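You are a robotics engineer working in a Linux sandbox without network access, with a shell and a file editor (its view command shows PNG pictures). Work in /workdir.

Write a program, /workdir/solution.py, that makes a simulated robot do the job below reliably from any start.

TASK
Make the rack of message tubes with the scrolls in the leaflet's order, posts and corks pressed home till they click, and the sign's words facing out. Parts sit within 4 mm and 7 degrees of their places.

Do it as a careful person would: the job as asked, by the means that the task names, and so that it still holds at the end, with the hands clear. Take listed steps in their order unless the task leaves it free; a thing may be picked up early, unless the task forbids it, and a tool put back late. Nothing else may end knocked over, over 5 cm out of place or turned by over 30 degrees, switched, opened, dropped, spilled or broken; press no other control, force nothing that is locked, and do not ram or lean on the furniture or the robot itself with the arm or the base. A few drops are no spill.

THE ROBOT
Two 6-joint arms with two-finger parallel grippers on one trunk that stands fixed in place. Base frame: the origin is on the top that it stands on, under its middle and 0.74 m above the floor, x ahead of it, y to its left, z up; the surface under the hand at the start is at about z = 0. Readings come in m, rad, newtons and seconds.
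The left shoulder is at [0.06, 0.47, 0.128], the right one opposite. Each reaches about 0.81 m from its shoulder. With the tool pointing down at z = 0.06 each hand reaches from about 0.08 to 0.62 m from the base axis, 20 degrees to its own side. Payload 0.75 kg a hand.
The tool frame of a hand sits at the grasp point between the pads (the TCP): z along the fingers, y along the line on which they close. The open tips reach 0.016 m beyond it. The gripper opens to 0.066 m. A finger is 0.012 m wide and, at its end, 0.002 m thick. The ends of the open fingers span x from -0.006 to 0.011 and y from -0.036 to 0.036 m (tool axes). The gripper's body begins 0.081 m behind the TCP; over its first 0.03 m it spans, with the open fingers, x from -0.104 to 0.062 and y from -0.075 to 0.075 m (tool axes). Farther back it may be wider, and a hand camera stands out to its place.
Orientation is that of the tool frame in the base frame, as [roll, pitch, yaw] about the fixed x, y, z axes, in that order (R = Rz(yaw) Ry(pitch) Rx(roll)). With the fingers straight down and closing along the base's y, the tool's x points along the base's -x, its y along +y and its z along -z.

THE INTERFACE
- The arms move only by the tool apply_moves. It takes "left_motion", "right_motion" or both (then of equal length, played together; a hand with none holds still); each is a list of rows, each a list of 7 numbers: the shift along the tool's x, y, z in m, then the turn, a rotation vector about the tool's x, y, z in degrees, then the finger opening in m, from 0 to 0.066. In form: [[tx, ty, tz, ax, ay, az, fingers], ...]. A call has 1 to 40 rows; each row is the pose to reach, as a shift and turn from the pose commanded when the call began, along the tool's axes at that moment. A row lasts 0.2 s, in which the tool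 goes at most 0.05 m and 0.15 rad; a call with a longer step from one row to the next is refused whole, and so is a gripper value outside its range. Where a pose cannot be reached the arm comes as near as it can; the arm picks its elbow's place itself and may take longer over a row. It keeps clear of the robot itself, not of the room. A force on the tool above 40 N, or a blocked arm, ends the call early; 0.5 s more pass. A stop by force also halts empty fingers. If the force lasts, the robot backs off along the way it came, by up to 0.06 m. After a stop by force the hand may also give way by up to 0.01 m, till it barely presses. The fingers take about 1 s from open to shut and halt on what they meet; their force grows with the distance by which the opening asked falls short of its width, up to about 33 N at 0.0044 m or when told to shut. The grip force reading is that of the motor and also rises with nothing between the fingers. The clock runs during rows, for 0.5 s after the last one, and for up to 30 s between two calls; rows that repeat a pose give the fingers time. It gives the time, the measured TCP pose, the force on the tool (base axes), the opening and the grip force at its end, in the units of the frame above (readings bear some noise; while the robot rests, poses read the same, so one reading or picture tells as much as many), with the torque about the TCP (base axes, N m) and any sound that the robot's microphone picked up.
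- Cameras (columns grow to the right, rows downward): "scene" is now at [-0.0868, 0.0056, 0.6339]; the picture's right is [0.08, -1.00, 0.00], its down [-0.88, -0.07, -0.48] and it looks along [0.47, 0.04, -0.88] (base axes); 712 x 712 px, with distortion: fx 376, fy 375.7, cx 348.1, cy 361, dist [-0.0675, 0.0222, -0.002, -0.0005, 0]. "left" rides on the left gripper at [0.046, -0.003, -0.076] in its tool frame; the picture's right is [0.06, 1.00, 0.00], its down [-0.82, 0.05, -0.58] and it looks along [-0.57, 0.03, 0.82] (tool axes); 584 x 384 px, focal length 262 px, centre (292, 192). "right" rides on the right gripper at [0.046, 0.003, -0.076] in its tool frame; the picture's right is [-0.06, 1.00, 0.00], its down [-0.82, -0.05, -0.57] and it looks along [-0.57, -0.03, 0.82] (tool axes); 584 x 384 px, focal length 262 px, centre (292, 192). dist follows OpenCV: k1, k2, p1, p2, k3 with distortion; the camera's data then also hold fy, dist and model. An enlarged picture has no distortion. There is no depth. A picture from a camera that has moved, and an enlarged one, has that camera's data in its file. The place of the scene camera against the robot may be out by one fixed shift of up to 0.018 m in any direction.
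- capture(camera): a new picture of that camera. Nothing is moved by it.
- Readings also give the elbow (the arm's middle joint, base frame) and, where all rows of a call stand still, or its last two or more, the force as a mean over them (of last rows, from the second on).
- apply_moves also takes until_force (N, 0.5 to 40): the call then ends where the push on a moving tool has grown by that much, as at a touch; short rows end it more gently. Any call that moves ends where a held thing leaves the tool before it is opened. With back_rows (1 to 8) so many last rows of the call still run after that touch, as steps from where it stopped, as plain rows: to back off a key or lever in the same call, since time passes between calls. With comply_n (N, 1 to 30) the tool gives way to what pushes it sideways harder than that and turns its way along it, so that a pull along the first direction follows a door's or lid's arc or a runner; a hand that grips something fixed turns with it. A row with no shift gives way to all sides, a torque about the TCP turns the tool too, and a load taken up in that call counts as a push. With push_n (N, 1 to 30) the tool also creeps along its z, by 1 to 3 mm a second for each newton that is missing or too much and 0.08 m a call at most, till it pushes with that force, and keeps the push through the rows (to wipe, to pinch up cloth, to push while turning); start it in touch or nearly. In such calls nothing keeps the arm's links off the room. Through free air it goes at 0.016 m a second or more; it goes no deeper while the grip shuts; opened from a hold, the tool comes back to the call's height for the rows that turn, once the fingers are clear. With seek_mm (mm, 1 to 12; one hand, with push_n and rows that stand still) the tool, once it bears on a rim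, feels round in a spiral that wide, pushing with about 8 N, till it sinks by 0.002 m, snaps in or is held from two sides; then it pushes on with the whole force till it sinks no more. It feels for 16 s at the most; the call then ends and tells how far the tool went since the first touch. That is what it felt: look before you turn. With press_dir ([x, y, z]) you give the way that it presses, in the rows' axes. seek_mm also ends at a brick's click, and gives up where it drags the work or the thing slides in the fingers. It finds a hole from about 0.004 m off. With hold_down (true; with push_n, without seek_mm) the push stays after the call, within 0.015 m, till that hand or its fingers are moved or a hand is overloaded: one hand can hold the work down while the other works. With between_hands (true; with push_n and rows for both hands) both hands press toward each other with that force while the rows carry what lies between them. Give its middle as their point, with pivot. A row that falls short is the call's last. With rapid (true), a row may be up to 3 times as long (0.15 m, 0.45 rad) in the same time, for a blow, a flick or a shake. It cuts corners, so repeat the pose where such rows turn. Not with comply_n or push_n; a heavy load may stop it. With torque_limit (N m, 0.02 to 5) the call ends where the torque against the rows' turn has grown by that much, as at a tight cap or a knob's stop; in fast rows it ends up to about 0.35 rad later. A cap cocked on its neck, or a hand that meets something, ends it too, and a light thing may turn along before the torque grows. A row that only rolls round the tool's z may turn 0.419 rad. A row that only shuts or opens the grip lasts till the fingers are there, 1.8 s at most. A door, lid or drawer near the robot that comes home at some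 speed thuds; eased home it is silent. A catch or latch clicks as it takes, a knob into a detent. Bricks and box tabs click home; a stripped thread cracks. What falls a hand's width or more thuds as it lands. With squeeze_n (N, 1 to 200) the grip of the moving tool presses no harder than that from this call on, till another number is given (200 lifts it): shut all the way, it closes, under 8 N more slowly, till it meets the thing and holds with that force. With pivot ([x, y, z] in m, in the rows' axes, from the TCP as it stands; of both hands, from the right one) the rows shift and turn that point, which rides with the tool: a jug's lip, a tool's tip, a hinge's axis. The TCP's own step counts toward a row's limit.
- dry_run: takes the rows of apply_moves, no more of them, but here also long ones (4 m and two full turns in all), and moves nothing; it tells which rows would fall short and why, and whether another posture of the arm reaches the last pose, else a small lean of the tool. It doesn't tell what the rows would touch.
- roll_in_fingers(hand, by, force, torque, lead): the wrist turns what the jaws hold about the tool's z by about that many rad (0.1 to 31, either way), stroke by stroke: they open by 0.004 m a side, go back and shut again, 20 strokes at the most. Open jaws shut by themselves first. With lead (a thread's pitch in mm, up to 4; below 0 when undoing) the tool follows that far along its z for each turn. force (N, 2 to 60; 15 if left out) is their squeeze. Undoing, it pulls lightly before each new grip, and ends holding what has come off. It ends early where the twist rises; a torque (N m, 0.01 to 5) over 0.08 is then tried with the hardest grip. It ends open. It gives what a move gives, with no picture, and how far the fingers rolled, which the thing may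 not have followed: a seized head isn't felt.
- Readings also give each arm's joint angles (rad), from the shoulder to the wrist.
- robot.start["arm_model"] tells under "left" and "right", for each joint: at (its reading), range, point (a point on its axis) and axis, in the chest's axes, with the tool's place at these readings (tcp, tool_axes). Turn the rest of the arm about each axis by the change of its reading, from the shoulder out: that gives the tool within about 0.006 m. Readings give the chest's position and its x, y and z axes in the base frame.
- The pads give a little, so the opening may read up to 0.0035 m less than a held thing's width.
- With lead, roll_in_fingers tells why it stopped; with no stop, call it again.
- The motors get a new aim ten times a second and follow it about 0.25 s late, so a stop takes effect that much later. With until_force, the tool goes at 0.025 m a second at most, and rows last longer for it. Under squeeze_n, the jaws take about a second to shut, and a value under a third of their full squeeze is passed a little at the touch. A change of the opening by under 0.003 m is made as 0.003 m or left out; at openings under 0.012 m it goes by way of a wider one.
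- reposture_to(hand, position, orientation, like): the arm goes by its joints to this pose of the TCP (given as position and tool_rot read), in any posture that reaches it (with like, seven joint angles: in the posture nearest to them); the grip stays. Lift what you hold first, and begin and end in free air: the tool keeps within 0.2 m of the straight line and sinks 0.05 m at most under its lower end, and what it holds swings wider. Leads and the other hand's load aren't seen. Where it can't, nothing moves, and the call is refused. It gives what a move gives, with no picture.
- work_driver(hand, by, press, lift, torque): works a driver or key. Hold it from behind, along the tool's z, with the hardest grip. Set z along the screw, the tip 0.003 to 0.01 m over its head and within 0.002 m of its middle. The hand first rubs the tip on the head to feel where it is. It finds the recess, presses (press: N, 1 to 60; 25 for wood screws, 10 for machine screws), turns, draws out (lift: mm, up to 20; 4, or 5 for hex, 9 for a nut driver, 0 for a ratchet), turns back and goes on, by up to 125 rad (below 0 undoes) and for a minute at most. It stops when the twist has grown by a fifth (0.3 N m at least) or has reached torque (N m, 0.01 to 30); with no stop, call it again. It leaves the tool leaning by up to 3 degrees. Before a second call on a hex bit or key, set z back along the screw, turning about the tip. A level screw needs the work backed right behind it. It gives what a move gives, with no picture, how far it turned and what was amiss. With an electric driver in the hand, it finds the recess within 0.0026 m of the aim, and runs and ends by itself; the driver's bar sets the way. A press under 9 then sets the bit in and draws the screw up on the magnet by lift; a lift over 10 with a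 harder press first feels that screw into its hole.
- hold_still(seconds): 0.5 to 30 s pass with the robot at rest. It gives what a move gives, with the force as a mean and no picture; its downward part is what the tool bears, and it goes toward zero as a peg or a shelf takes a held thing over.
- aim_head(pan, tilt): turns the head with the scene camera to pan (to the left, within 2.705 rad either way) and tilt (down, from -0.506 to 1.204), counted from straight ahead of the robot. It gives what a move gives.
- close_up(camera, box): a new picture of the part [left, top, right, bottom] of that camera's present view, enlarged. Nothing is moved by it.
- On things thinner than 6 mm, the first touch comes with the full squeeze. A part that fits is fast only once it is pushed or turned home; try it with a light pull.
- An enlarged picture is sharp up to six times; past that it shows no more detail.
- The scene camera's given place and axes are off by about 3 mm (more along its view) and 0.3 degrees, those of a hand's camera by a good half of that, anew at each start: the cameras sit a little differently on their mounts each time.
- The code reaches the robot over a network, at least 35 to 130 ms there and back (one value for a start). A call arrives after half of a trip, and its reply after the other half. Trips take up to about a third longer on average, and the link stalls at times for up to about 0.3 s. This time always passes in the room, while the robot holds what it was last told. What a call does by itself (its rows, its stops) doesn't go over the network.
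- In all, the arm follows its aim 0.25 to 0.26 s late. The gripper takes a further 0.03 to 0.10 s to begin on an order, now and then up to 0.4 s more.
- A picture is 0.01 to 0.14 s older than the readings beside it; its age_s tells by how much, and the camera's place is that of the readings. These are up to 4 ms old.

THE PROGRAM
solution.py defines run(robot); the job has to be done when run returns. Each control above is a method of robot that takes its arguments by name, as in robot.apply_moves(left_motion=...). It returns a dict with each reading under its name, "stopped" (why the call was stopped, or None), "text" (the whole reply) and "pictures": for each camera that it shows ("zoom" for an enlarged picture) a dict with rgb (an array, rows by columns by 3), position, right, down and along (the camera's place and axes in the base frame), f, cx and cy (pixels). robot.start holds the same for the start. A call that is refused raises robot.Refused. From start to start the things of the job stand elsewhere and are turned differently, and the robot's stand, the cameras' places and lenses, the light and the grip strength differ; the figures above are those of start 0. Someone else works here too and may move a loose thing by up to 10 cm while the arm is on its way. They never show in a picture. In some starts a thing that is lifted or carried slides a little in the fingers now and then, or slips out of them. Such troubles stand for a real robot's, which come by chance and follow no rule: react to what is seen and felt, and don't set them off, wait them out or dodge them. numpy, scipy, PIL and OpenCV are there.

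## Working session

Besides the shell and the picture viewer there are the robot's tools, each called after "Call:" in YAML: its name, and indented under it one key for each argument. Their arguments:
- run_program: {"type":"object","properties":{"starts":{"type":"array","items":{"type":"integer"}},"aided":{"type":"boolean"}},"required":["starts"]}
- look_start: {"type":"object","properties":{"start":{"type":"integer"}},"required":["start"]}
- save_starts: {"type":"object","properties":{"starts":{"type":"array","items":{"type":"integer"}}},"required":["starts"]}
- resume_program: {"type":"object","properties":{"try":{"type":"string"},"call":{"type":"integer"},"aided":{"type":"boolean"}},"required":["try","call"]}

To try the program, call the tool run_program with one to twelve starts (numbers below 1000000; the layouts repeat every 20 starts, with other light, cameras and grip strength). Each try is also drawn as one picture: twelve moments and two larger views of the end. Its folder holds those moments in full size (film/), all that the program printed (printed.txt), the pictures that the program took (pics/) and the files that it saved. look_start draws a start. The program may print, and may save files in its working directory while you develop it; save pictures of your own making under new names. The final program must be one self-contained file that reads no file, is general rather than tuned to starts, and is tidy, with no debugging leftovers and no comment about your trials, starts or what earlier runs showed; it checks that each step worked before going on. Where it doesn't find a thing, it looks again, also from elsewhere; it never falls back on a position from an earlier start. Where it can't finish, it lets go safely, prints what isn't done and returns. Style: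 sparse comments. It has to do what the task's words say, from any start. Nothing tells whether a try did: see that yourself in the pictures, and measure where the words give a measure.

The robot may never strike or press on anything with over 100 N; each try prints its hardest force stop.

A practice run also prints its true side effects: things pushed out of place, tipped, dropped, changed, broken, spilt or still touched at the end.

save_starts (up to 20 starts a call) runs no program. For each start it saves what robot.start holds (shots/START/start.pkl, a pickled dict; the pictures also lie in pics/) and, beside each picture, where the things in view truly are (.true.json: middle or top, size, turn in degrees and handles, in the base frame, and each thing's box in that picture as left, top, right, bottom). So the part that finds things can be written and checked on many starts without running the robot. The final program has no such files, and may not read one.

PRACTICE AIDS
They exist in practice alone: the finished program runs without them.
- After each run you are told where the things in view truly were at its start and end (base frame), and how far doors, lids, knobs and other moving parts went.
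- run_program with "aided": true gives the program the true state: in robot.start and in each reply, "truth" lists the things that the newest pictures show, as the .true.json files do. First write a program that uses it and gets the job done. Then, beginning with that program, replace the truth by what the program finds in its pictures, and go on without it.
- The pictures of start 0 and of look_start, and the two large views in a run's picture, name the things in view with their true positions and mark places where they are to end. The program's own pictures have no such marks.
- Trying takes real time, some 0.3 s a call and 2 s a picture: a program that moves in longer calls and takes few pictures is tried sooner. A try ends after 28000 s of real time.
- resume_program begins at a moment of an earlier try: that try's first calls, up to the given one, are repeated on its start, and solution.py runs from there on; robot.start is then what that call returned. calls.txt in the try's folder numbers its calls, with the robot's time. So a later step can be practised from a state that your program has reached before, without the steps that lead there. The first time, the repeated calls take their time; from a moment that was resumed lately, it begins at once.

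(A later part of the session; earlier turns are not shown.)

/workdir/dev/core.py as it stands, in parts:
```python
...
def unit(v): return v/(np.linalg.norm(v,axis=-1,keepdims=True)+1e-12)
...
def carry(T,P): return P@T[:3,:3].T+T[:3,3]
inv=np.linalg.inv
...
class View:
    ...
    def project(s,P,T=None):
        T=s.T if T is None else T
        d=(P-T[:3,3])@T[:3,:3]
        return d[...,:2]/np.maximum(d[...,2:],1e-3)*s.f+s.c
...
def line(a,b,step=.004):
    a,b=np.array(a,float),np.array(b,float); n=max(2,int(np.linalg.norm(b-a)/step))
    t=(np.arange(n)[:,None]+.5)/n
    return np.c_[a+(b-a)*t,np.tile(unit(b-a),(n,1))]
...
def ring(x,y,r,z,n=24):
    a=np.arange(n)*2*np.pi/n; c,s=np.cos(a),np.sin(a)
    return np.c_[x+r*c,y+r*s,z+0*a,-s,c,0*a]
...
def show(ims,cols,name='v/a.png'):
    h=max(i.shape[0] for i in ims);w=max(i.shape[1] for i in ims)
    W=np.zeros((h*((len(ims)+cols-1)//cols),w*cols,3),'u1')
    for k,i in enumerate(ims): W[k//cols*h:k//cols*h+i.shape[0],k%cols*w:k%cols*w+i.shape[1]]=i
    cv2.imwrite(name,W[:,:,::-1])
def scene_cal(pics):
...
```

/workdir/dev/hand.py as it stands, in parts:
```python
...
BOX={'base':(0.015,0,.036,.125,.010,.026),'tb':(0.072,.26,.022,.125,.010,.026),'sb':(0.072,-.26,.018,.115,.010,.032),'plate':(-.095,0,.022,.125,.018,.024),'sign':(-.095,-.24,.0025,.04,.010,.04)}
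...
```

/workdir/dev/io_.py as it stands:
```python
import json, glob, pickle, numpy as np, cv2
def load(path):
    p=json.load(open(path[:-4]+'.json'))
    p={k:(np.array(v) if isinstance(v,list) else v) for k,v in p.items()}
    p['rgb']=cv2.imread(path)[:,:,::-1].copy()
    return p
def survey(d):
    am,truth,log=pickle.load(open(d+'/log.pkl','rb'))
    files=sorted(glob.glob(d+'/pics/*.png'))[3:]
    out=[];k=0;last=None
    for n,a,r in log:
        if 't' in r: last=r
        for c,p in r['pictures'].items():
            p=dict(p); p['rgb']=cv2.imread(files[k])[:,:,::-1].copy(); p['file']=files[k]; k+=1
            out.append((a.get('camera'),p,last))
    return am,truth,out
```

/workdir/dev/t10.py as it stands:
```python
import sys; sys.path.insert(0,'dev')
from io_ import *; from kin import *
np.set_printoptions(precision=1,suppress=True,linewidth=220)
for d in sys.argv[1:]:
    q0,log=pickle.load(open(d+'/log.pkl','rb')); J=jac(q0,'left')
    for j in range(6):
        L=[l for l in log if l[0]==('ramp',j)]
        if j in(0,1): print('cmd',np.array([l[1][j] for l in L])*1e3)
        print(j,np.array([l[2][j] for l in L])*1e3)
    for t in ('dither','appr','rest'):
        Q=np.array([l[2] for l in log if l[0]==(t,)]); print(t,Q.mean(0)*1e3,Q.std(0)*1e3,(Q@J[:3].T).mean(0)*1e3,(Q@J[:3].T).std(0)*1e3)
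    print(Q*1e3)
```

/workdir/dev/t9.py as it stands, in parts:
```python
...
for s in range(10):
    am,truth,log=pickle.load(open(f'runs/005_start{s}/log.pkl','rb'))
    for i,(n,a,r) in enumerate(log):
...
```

Call:
run_program:
  starts: [0,5]
  aided: true

```text
start 0: the program ran to its end; ended at 253 s after 244 calls; force stops 0; side effects: none; picture: runs/006_start0/film.png
truly, at the start (base frame, m): rack top plate middle [0.27, 0.015, 0.021], turned -90.0 degrees; message tube middle [0.475, 0.343, 0.053], turned 100.0 degrees; pink message scroll middle [0.437, -0.292, 0.046], turned -90.0 degrees; message tube middle [0.507, 0.474, 0.012], turned -176.0 degrees; yellow message scroll middle [0.437, -0.151, 0.046], turned -90.0 degrees; message tube middle [0.396, 0.298, 0.053], turned 178.0 degrees; green message scroll middle [0.437, -0.339, 0.046], turned -90.0 degrees; message tube middle [0.509, 0.118, 0.053], turned 161.0 degrees; blue message scroll middle [0.437, -0.198, 0.046], turned -90.0 degrees; message tube middle [0.481, 0.172, 0.053], turned -111.0 degrees; purple message scroll middle [0.437, -0.245, 0.046], turned -90.0 degrees; rack sign middle [0.27, -0.225, 0.025], turned -90.0 degrees; rack post middle [0.185, 0.107, 0.011], turned -71.0 degrees; rack post middle [0.27, 0.388, 0.019], turned 162.0 degrees; cork stopper middle [0.389, 0.345, 0.021], turned -18.0 degrees; cork stopper middle [0.514, 0.279, 0.021], turned 39.0 degrees
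truly, at the end (base frame, m): rack top plate middle [0.27, 0.015, 0.021], turned -90.0 degrees; message tube middle [0.475, 0.343, 0.053], turned 100.0 degrees; pink message scroll middle [0.437, -0.292, 0.046], turned -90.0 degrees; message tube middle [0.507, 0.474, 0.012], turned -176.0 degrees; yellow message scroll middle [0.437, -0.151, 0.046], turned -90.0 degrees; message tube middle [0.396, 0.298, 0.053], turned 178.0 degrees; green message scroll middle [0.437, -0.339, 0.046], turned -90.0 degrees; message tube middle [0.509, 0.118, 0.053], turned 161.0 degrees; blue message scroll middle [0.437, -0.198, 0.046], turned -90.0 degrees; message tube middle [0.481, 0.172, 0.053], turned -111.0 degrees; purple message scroll middle [0.437, -0.245, 0.046], turned -90.0 degrees; rack sign middle [0.27, -0.225, 0.025], turned -90.0 degrees; rack post middle [0.185, 0.107, 0.011], turned -71.0 degrees; rack post middle [0.27, 0.388, 0.019], turned 162.0 degrees; cork stopper middle [0.389, 0.345, 0.021], turned -18.0 degrees; cork stopper middle [0.514, 0.279, 0.021], turned 39.0 degrees

start 5: the program ran to its end; ended at 276 s after 244 calls; force stops 0; side effects: none; picture: runs/006_start5/film.png
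truly, at the start (base frame, m): rack top plate middle [0.27, 0.015, 0.021], turned -90.0 degrees; message tube middle [0.383, 0.396, 0.053], turned 10.0 degrees; pink message scroll middle [0.437, -0.292, 0.046], turned -90.0 degrees; message tube middle [0.33, 0.369, 0.053], turned 66.0 degrees; yellow message scroll middle [0.437, -0.151, 0.046], turned -90.0 degrees; message tube middle [0.575, 0.407, 0.012], turned 90.0 degrees; green message scroll middle [0.437, -0.339, 0.046], turned -90.0 degrees; message tube middle [0.51, 0.091, 0.053], turned -80.0 degrees; blue message scroll middle [0.437, -0.198, 0.046], turned -90.0 degrees; message tube middle [0.503, 0.008, 0.053], turned 88.0 degrees; purple message scroll middle [0.437, -0.245, 0.046], turned -90.0 degrees; rack sign middle [0.27, -0.225, 0.025], turned -90.0 degrees; rack post middle [0.187, 0.238, 0.011], turned 122.0 degrees; rack post middle [0.224, 0.317, 0.019], turned 138.0 degrees; cork stopper middle [0.353, 0.259, 0.021], turned 105.0 degrees; cork stopper middle [0.394, 0.329, 0.021], turned 35.0 degrees
truly, at the end (base frame, m): rack top plate middle [0.27, 0.015, 0.021], turned -90.0 degrees; message tube middle [0.383, 0.396, 0.053], turned 10.0 degrees; pink message scroll middle [0.437, -0.292, 0.046], turned -90.0 degrees; message tube middle [0.33, 0.369, 0.053], turned 66.0 degrees; yellow message scroll middle [0.437, -0.151, 0.046], turned -90.0 degrees; message tube middle [0.575, 0.407, 0.012], turned 90.0 degrees; green message scroll middle [0.437, -0.339, 0.046], turned -90.0 degrees; message tube middle [0.51, 0.091, 0.053], turned -80.0 degrees; blue message scroll middle [0.437, -0.198, 0.046], turned -90.0 degrees; message tube middle [0.503, 0.008, 0.053], turned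 88.0 degrees; purple message scroll middle [0.437, -0.245, 0.046], turned -90.0 degrees; rack sign middle [0.27, -0.225, 0.025], turned -90.0 degrees; rack post middle [0.187, 0.238, 0.011], turned 122.0 degrees; rack post middle [0.224, 0.317, 0.019], turned 138.0 degrees; cork stopper middle [0.353, 0.259, 0.021], turned 105.0 degrees; cork stopper middle [0.394, 0.329, 0.021], turned 35.0 degrees
```

```bash
cd /workdir; python3 dev/t10.py runs/006_*
```

```text
cmd [  2.5   5.    7.5  10.   12.5  15.   17.5  20.   17.5  15.   12.5  10.    7.5   5.    2.5   0.   -2.5  -5.   -7.5 -10.  -12.5 -15.  -17.5 -20.  -17.5 -15.  -12.5 -10.   -7.5  -5.   -2.5   0. ]
0 [  3.    3.4   3.8   6.    9.9  10.7  12.8  18.4  18.2  16.7  14.8  12.9   9.7   7.1   5.1   4.6   0.7  -1.9  -6.3  -8.7 -11.2 -13.9 -16.6 -18.4 -18.9 -17.7 -16.5 -12.   -8.7  -8.1  -3.3  -1.2]
cmd [  3.7   7.5  11.2  15.   18.7  22.5  26.2  30.   26.2  22.5  18.7  15.   11.2   7.5   3.7   0.   -3.7  -7.5 -11.2 -15.  -18.7 -22.5 -26.2 -30.  -26.2 -22.5 -18.7 -15.  -11.2  -7.5  -3.7   0. ]
1 [34.5 34.1 34.2 34.2 34.5 34.3 35.5 35.3 36.1 35.1 35.7 36.  36.  35.8 35.5 35.4 34.9 33.5 33.2 32.7 25.8 21.9 18.  16.6 16.2 15.6 16.3 14.5 16.1 16.3 15.  15.4]
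2 [  6.5   5.3  12.   13.   23.3  26.   33.9  34.9  36.2  35.4  28.4  25.6  20.   20.9  12.   12.5   8.9   2.4  -2.   -2.7  -6.9 -14.6 -14.9 -24.7 -22.6 -23.  -12.1 -11.7  -8.7  -9.4   0.3   1.3]
3 [ -0.5   0.1   0.    3.9   4.3   8.6   8.5  11.8  15.6  13.1  14.5  11.3   8.6   3.2   3.3   0.1   0.2  -3.2  -3.1  -8.2 -11.9 -12.  -12.7 -14.  -13.9 -13.9 -16.1 -10.7 -10.6 -10.6  -6.9  -5.7]
4 [  1.8   0.7   0.4  15.1  15.9  16.   16.   16.2  16.4  16.9  17.5  15.6  15.6  16.2  17.3  17.9  -2.9  -2.2  -5.   -2.6  -5.4  -8.1  -7.9 -10.9 -10.7 -13.4 -13.9  -7.5  -6.5  -6.7  -4.3  -3.3]
5 [  1.3   1.1   1.2   8.3   8.3   8.3  14.3  14.4  14.4  14.4  14.6  14.8   9.9  10.   10.   10.    6.3   6.4   6.6  -0.6  -0.8  -3.2  -2.9  -9.6 -12.4 -12.3 -12.5 -12.3  -7.9  -8.   -8.2  -8.2]
dither [-0.1 25.1  7.1 -1.  -0.3  1. ] [1.7 3.9 4.2 2.9 2.6 4.7] [ -0.8   0.7 -16.7] [0.8 0.8 1.8]
appr [-0.3 31.  -2.6 -1.6  6.3  0.2] [1.6 4.4 2.5 2.6 2.7 4.6] [ -0.3  -0.4 -16.9] [0.7 0.6 2.1]
rest [ 2.4 25.4  5.8 -8.8  1.3  7.8] [0.1 1.2 1.7 0.9 1.  1.3] [ -0.7   0.7 -16.6] [0.1 0.3 0.2]
[[ 2.3 26.7  3.7 -9.6  1.8  9.4]
 [ 2.4 26.   5.2 -9.6  1.   9.5]
 [ 2.5 26.3  4.7 -9.2  2.6  7.7]
 [ 2.6 26.   5.2 -9.2  2.4  7.8]
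 [ 2.1 23.8  7.8 -7.5  0.1  6.2]
 [ 2.3 23.5  8.3 -7.5 -0.1  6.4]]
cmd [  2.5   5.    7.5  10.   12.5  15.   17.5  20.   17.5  15.   12.5  10.    7.5   5.    2.5   0.   -2.5  -5.   -7.5 -10.  -12.5 -15.  -17.5 -20.  -17.5 -15.  -12.5 -10.   -7.5  -5.   -2.5   0. ]
0 [  0.8   0.6   3.4   6.6  10.6  11.8  13.6  14.2  14.3  15.   12.9  12.2   8.4   6.9   4.    2.5   0.7  -0.8  -3.2  -5.6  -9.9 -12.1 -14.2 -16.6 -16.6 -15.5 -13.1 -10.1  -8.   -4.2  -4.   -0.2]
cmd [  3.7   7.5  11.2  15.   18.7  22.5  26.2  30.   26.2  22.5  18.7  15.   11.2   7.5   3.7   0.   -3.7  -7.5 -11.2 -15.  -18.7 -22.5 -26.2 -30.  -26.2 -22.5 -18.7 -15.  -11.2  -7.5  -3.7   0. ]
1 [11.8 16.2 17.1 21.8 26.4 27.4 32.8 33.6 34.8 35.4 35.5 35.2 35.3 35.6 35.8 35.  35.1 34.8 33.  31.6 22.2 21.5 20.8 18.  15.7 15.5 14.2 14.3 14.9 13.9 13.8 14.5]
2 [  0.2   9.5   9.8  17.6  22.7  25.9  26.7  36.8  37.6  35.5  24.1  24.1  18.8  18.5  16.2   9.8   4.3   2.4   0.6  -0.5 -11.4 -13.3 -19.7 -23.3 -22.5 -22.3 -18.5 -17.1 -10.7  -5.8  -0.5   2.3]
3 [  2.1   2.   13.9  13.9  13.9  12.9  12.9  15.4  16.4  16.5  10.8  12.1   5.6   6.2   3.8   3.8   3.9  -2.   -2.3  -2.6  -6.5  -6.3  -8.2 -13.8 -13.6 -13.7 -13.6  -9.2  -9.2  -6.8  -6.8   0.7]
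4 [  3.4   3.4   3.1   5.6   6.4  17.6  17.6  17.5  21.   21.6  20.5  17.4  17.9   4.2   4.3   4.3   4.4   0.3   0.3  -4.3  -4.3 -16.1 -16.5 -16.  -14.5 -14.4 -14.8 -12.1  -7.2 -10.1   0.8   3.1]
5 [ -2.8   2.2   2.1  -0.2   2.6   8.2   8.3  13.8  17.3  17.1  10.9  11.4  11.6  11.4   7.    7.    6.9   0.2   0.2  -7.   -4.   -7.4 -11.8 -17.2 -15.2 -15.2 -15.2 -16.1  -7.8  -7.7  -7.7  -0.1]
dither [ 0.  26.2  6.   0.8  0.1  0.5] [1.4 1.3 3.3 1.1 3.  2.7] [ -0.3   0.8 -17. ] [0.8 0.8 1.6]
appr [-0.4 27.6 -3.6  0.7  7.5  1. ] [0.9 3.1 3.8 2.6 3.3 3.8] [ -0.   -0.1 -14.7] [0.4 0.4 2. ]
rest [-0.8 23.3  6.6  0.2  2.3  4.5] [0.3 0.7 1.9 0.1 1.1 0.4] [ -1.2   0.9 -15.8] [0.  0.3 0.2]
[[-1.2 24.6  3.3  0.4  4.3  4. ]
 [-1.2 24.   5.   0.4  3.2  4.1]
 [-0.8 23.3  7.1  0.2  1.8  4.5]
 [-0.7 23.   7.6  0.2  1.6  4.7]
 [-0.6 22.7  8.   0.1  1.4  4.8]
 [-0.4 22.4  8.5  0.   1.3  5. ]]
```

```bash
cd /workdir; cat > dev/see.py <<'E'
from core import *
from hand import hidden,BOX,corners
SHAPE={'post':[(.009,0,.040),(.004,.040,.050)],'tube':[(.012,0,.085)],'cork':[(.0095,0,.009),(.0128,.009,.021)],'scroll':[(.0065,0,.066)]}
def stitch(pics,f):
    lo=np.min([-np.array([p['cx'],p['cy']])/p['f'] for p in pics],0)*f
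    hi=np.max([(np.array(p['rgb'].shape[1::-1])-[p['cx'],p['cy']])/p['f'] for p in pics],0)*f
    size=tuple((hi-lo).astype(int)); acc=np.zeros(size[::-1]+(4,),'f4')
    for p in pics:
        h,w=p['rgb'].shape[:2]; k=f/p['f']
        a=np.minimum.outer(*[np.minimum(np.arange(n),np.arange(n)[::-1]) for n in (h,w)]).astype('f4')[...,None]
        M=np.array([[k,0,-lo[0]-.5-k*(p['cx']-.5)],[0,k,-lo[1]-.5-k*(p['cy']-.5)]])
        acc+=cv2.warpAffine(np.concatenate([p['rgb']*a,a],2),M,size)
    return dict(pics[0],f=f,cx=-lo[0],cy=-lo[1],rgb=(acc[...,:3]/(acc[...,3:]+1e-3)+.5).astype('u1'))
def upright(axis):
    x=unit(np.cross([.3,1,.01],axis)); return np.c_[x,np.cross(axis,x),axis]
def pierced(eye,P,shape,grow=-.0002):
    d=eye-P; h=np.zeros(len(P),bool)
    a=(d[:,:2]**2).sum(1)+1e-12; b=(d[:,:2]*P[:,:2]).sum(1)/a
    dz=np.where(abs(d[:,2])<1e-9,1e-9,d[:,2])
    for r,z0,z1 in shape:
        s=np.sqrt(np.maximum(b*b-((P[:,:2]**2).sum(1)-(r+grow)**2)/a,0))
        u,w=(z0-grow-P[:,2])/dz,(z1+grow-P[:,2])/dz
        h|=np.maximum(np.maximum(-b-s,np.minimum(u,w)),0)<np.minimum(np.minimum(-b+s,np.maximum(u,w)),1)
    return h
def contour(shape,T,eye,step=.003,clear=False):
    e=carry(inv(T),eye); E=[]
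    for r,z0,z1 in shape:
        for s in (-1,1):
            a=np.arctan2(e[1],e[0])+s*np.arccos(min(1,r/np.hypot(*e[:2]))); x,y=r*np.cos(a),r*np.sin(a)
            E.append(line((x,y,z0),(x,y,z1),step))
        E+=[ring(0,0,r,z,int(2*np.pi*r/step)) for z in (z0,z1)]
    E=np.vstack(E)
    return E if clear else E[~pierced(e,E[:,:3],shape)]
def placed(T,E): return np.c_[carry(T,E[:,:3]),E[:,3:]@T[:3,:3].T]
def truth_pose(t,M):
    kind=[k for k in SHAPE if k in t['name'].split()[-2:]]
    if not kind: return None
    kind=kind[0] if 'scroll' not in t['name'] else 'scroll'
    ti,ya=np.radians([t['tilt'],t['yaw']]); return kind,np.array(t['centre'])-M,ti,ya
E
cat > dev/t11.py <<'E'
import sys; sys.path.insert(0,'dev')
from io_ import *; from see import *
d='runs/003_start0/pics/'
a=load(d+'010_zoom.png')['rgb']; b=load(d+'011_zoom.png')['rgb'];c=load(d+'012_zoom.png')['rgb']
am,truth,pics=survey('runs/005_start7'); e=pics[2][1]['rgb']
am,truth,pics=survey('runs/005_start6'); g=pics[2][1]['rgb']
z=lambda i,x,y,h:cv2.resize(i[y-h:y+h,x-h:x+h],(360,360),interpolation=cv2.INTER_CUBIC)
show([z(a,655,235,45),z(a,175,305,45),z(e,512,290,45),z(g,120,578,45),z(b,135,230,90),z(b,365,335,90),z(load(d+'009_zoom.png')['rgb'],165,250,70),z(a,375,480,110)],4)
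E
python3 dev/t11.py
```

```text
(no output)
```

View /workdir/v/a.png

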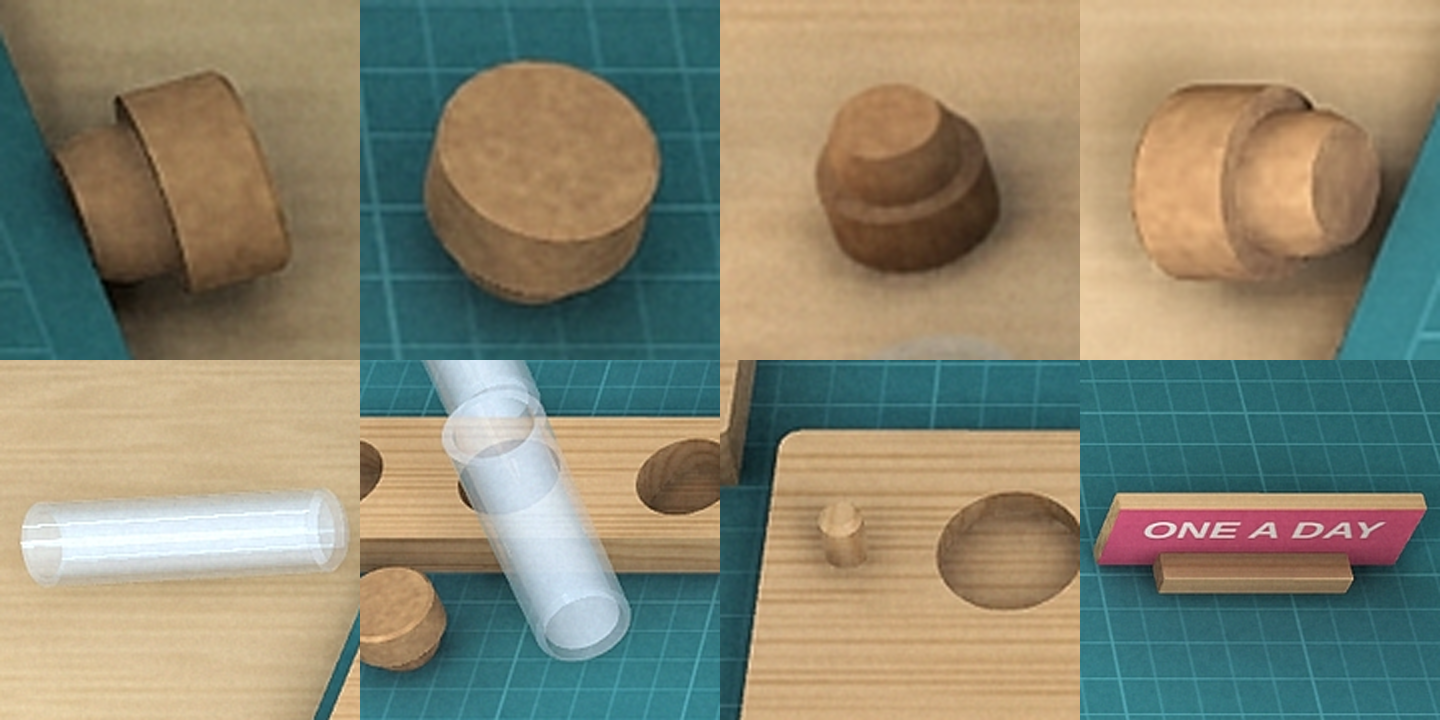

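```bash
cd /workdir; cat > dev/t12.py <<'E'
import sys; sys.path.insert(0,'dev')
from io_ import *; from see import *
np.set_printoptions(precision=2,suppress=True,linewidth=200)
ims=[];out=[]
for s in range(10):
    am,truth,pics=survey(f'runs/005_start{s}')
    vs=scene_cal([p for c,p,_ in pics[2:8]])[0]
    pic=stitch([p for c,p,_ in pics[2:8]],1300); v=View(pic,vs[0].T); out.append((pic,v.T,truth))
    ch=np.stack([v.log[...,0]-v.log[...,2],v.log[...,1]-(v.log[...,0]+v.log[...,2])/2,v.log.mean(2)],-1)
    f=lambda P:np.median(v.at(ch,v.project(np.array(P,float)[None]+np.random.randn(30,3)*.001)[:,None])[:,0],0)
    print(s,'mat',f([-.05,.2,.01]),f([-.03,-.3,.01]),'table',f([-.2,-.2,0]),f([.22,.35,0]),'base',f([0,.09,.026]),'leaf',f([.25,-.1,.1]))
    for k in ('tube','post','cork'):
        print('   ',k,*[f(np.array(t['centre'])-[.365,.015,0]+[0,0,dz]) for t in truth if k in t['name'] for dz in ((.0,) if k!='cork' else (0,.01))])
    if s in (2,4,5): ims.append(np.clip(np.hstack([pic['rgb'],np.repeat(ch[...,:1]*170+128,3,2)]),0,255).astype('u1'))
pickle.dump(out,open('dev/mosaics.pkl','wb'))
show([cv2.resize(i,None,fx=.42,fy=.42,interpolation=cv2.INTER_AREA) for i in ims],1)
E
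python3 dev/t12.py
```

```text
0 mat [-0.81  0.34  4.72] [-0.78  0.33  4.43] table [0.35 0.05 5.16] [0.36 0.07 5.07] base [0.48 0.06 5.09] leaf [0.28 0.04 5.  ]
    tube [-0.14  0.01  5.38] [-0.06  0.02  5.54] [-0.08  0.01  5.41] [-0.04  0.02  5.18] [-0.1   0.02  5.11]
    post [-0.02  0.01  5.57] [-0.02  0.01  5.56]
    cork [0.55 0.05 4.97] [0.54 0.04 4.95] [0.57 0.05 4.82] [0.56 0.03 4.79]
1 mat [-0.88  0.33  4.73] [0.5  0.04 4.72] table [0.28 0.05 5.1 ] [0.28 0.05 5.15] base [0.34 0.05 5.12] leaf [-0.07 -0.08  4.9 ]
    tube [-0.27  0.05  4.99] [-0.02  0.03  5.14] [-0.3   0.06  5.01] [-0.19  0.05  4.89] [-0.12  0.03  4.97]
    post [-0.09  0.    5.42] [-0.1   0.    5.45]
    cork [0.49 0.05 4.92] [0.47 0.05 4.93] [0.48 0.05 4.99] [0.48 0.04 4.97]
2 mat [-0.77  0.31  4.62] [-0.8   0.32  4.45] table [0.38 0.05 4.97] [0.36 0.05 5.05] base [0.4  0.04 4.99] leaf [ 0.   -0.09  4.92]
    tube [0.18 0.05 4.71] [0.19 0.05 4.88] [-0.15  0.    5.3 ] [0.07 0.02 4.82] [-0.01  0.05  4.71]
    post [ 0.08 -0.    5.26] [ 0.08 -0.    5.26]
    cork [0.58 0.04 4.8 ] [0.57 0.04 4.82] [0.57 0.03 4.81] [0.57 0.03 4.83]
3 mat [-0.84  0.31  4.76] [-0.84  0.32  4.59] table [0.28 0.04 5.13] [0.29 0.05 5.17] base [0.31 0.03 5.09] leaf [-0.01 -0.01  5.31]
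    tube [0.02 0.03 5.12] [-0.09  0.02  5.08] [-0.36  0.08  4.92] [-0.03  0.02  4.95] [-0.19  0.03  4.87]
    post [-0.06 -0.01  5.38] [-0.06  0.    5.47]
    cork [0.5  0.04 5.  ] [0.49 0.04 5.01] [0.49 0.04 4.98] [0.48 0.04 4.99]
4 mat [-0.81  0.33  4.75] [-0.85  0.33  4.33] table [0.31 0.07 5.31] [-0.07  0.02  5.34] base [0.43 0.07 5.19] leaf [0.25 0.03 4.71]
    tube [-0.08  0.02  5.4 ] [-0.08  0.03  5.44] [-0.08  0.03  5.49] [-0.15  0.03  5.43] [-0.16  0.03  5.28]
    post [-0.06  0.03  5.55] [-0.05  0.02  5.55]
    cork [0.55 0.04 4.6 ] [0.55 0.04 4.61] [0.53 0.06 5.13] [0.55 0.05 4.91]
5 mat [-0.72  0.3   4.58] [-0.64  0.31  4.15] table [0.48 0.04 4.8 ] [0.46 0.04 4.87] base [0.54 0.03 4.81] leaf [0.39 0.01 4.79]
    tube [-0.02 -0.01  5.25] [-0.12 -0.    5.38] [ 0.01 -0.    4.98] [ 0.01 -0.01  4.95] [ 0.01 -0.    4.75]
    post [ 0.   -0.02  5.37] [ 0.03 -0.01  5.37]
    cork [0.63 0.02 4.77] [0.63 0.02 4.76] [0.64 0.02 4.7 ] [0.64 0.01 4.75]
6 mat [-0.72  0.31  4.83] [-0.63  0.32  4.35] table [0.39 0.04 5.22] [0.17 0.04 5.03] base [0.53 0.05 5.11] leaf [ 0.08 -0.09  4.86]
    tube [-0.14  0.01  5.46] [-0.06  0.01  5.43] [0.02 0.01 5.35] [-0.05  0.    5.34] [-0.09  0.02  5.2 ]
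    post [-0.    0.    5.57] [-0.    0.    5.57]
    cork [0.61 0.03 4.86] [0.61 0.03 4.83] [0.55 0.04 5.14] [0.58 0.04 5.08]
7 mat [-0.64  0.3   4.78] [-0.67  0.31  4.64] table [0.45 0.05 5.14] [0.46 0.05 5.18] base [0.49 0.04 5.12] leaf [ 0.07 -0.08  5.09]
    tube [-0.16  0.07  4.96] [0.2  0.04 5.1 ] [-0.18  0.06  5.05] [-0.04  0.05  4.9 ] [0.09 0.02 5.08]
    post [0.06 0.01 5.52] [ 0.04 -0.    5.51]
    cork [0.63 0.03 4.88] [0.61 0.03 4.88] [0.67 0.03 4.51] [0.65 0.03 4.87]
8 mat [-0.68  0.29  4.69] [-0.72  0.31  4.48] table [0.44 0.04 5.05] [0.44 0.05 5.02] base [0.54 0.04 4.98] leaf [0.32 0.01 5.12]
    tube [-0.12 -0.01  5.43] [-0.02 -0.01  5.44] [-0.04 -0.01  5.5 ] [0.09 0.02 4.94] [0.1  0.02 4.95]
    post [ 0.08 -0.01  5.23] [-0.    0.    5.57]
    cork [0.66 0.02 4.78] [0.65 0.01 4.79] [0.65 0.01 4.69] [0.63 0.01 4.72]
9 mat [-0.86  0.32  4.77] [-0.87  0.33  4.52] table [0.26 0.04 5.18] [0.29 0.05 5.15] base [0.34 0.03 5.15] leaf [-0.09 -0.09  5.02]
    tube [-0.1   0.02  5.1 ] [-0.07  0.02  5.18] [-0.09  0.02  5.12] [-0.14  0.01  5.13] [-0.04  0.02  5.11]
    post [-0.09 -0.01  5.44] [-0.09  0.01  5.49]
    cork [0.49 0.04 4.93] [0.48 0.04 4.96] [0.49 0.04 4.97] [0.48 0.04 4.97]
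```

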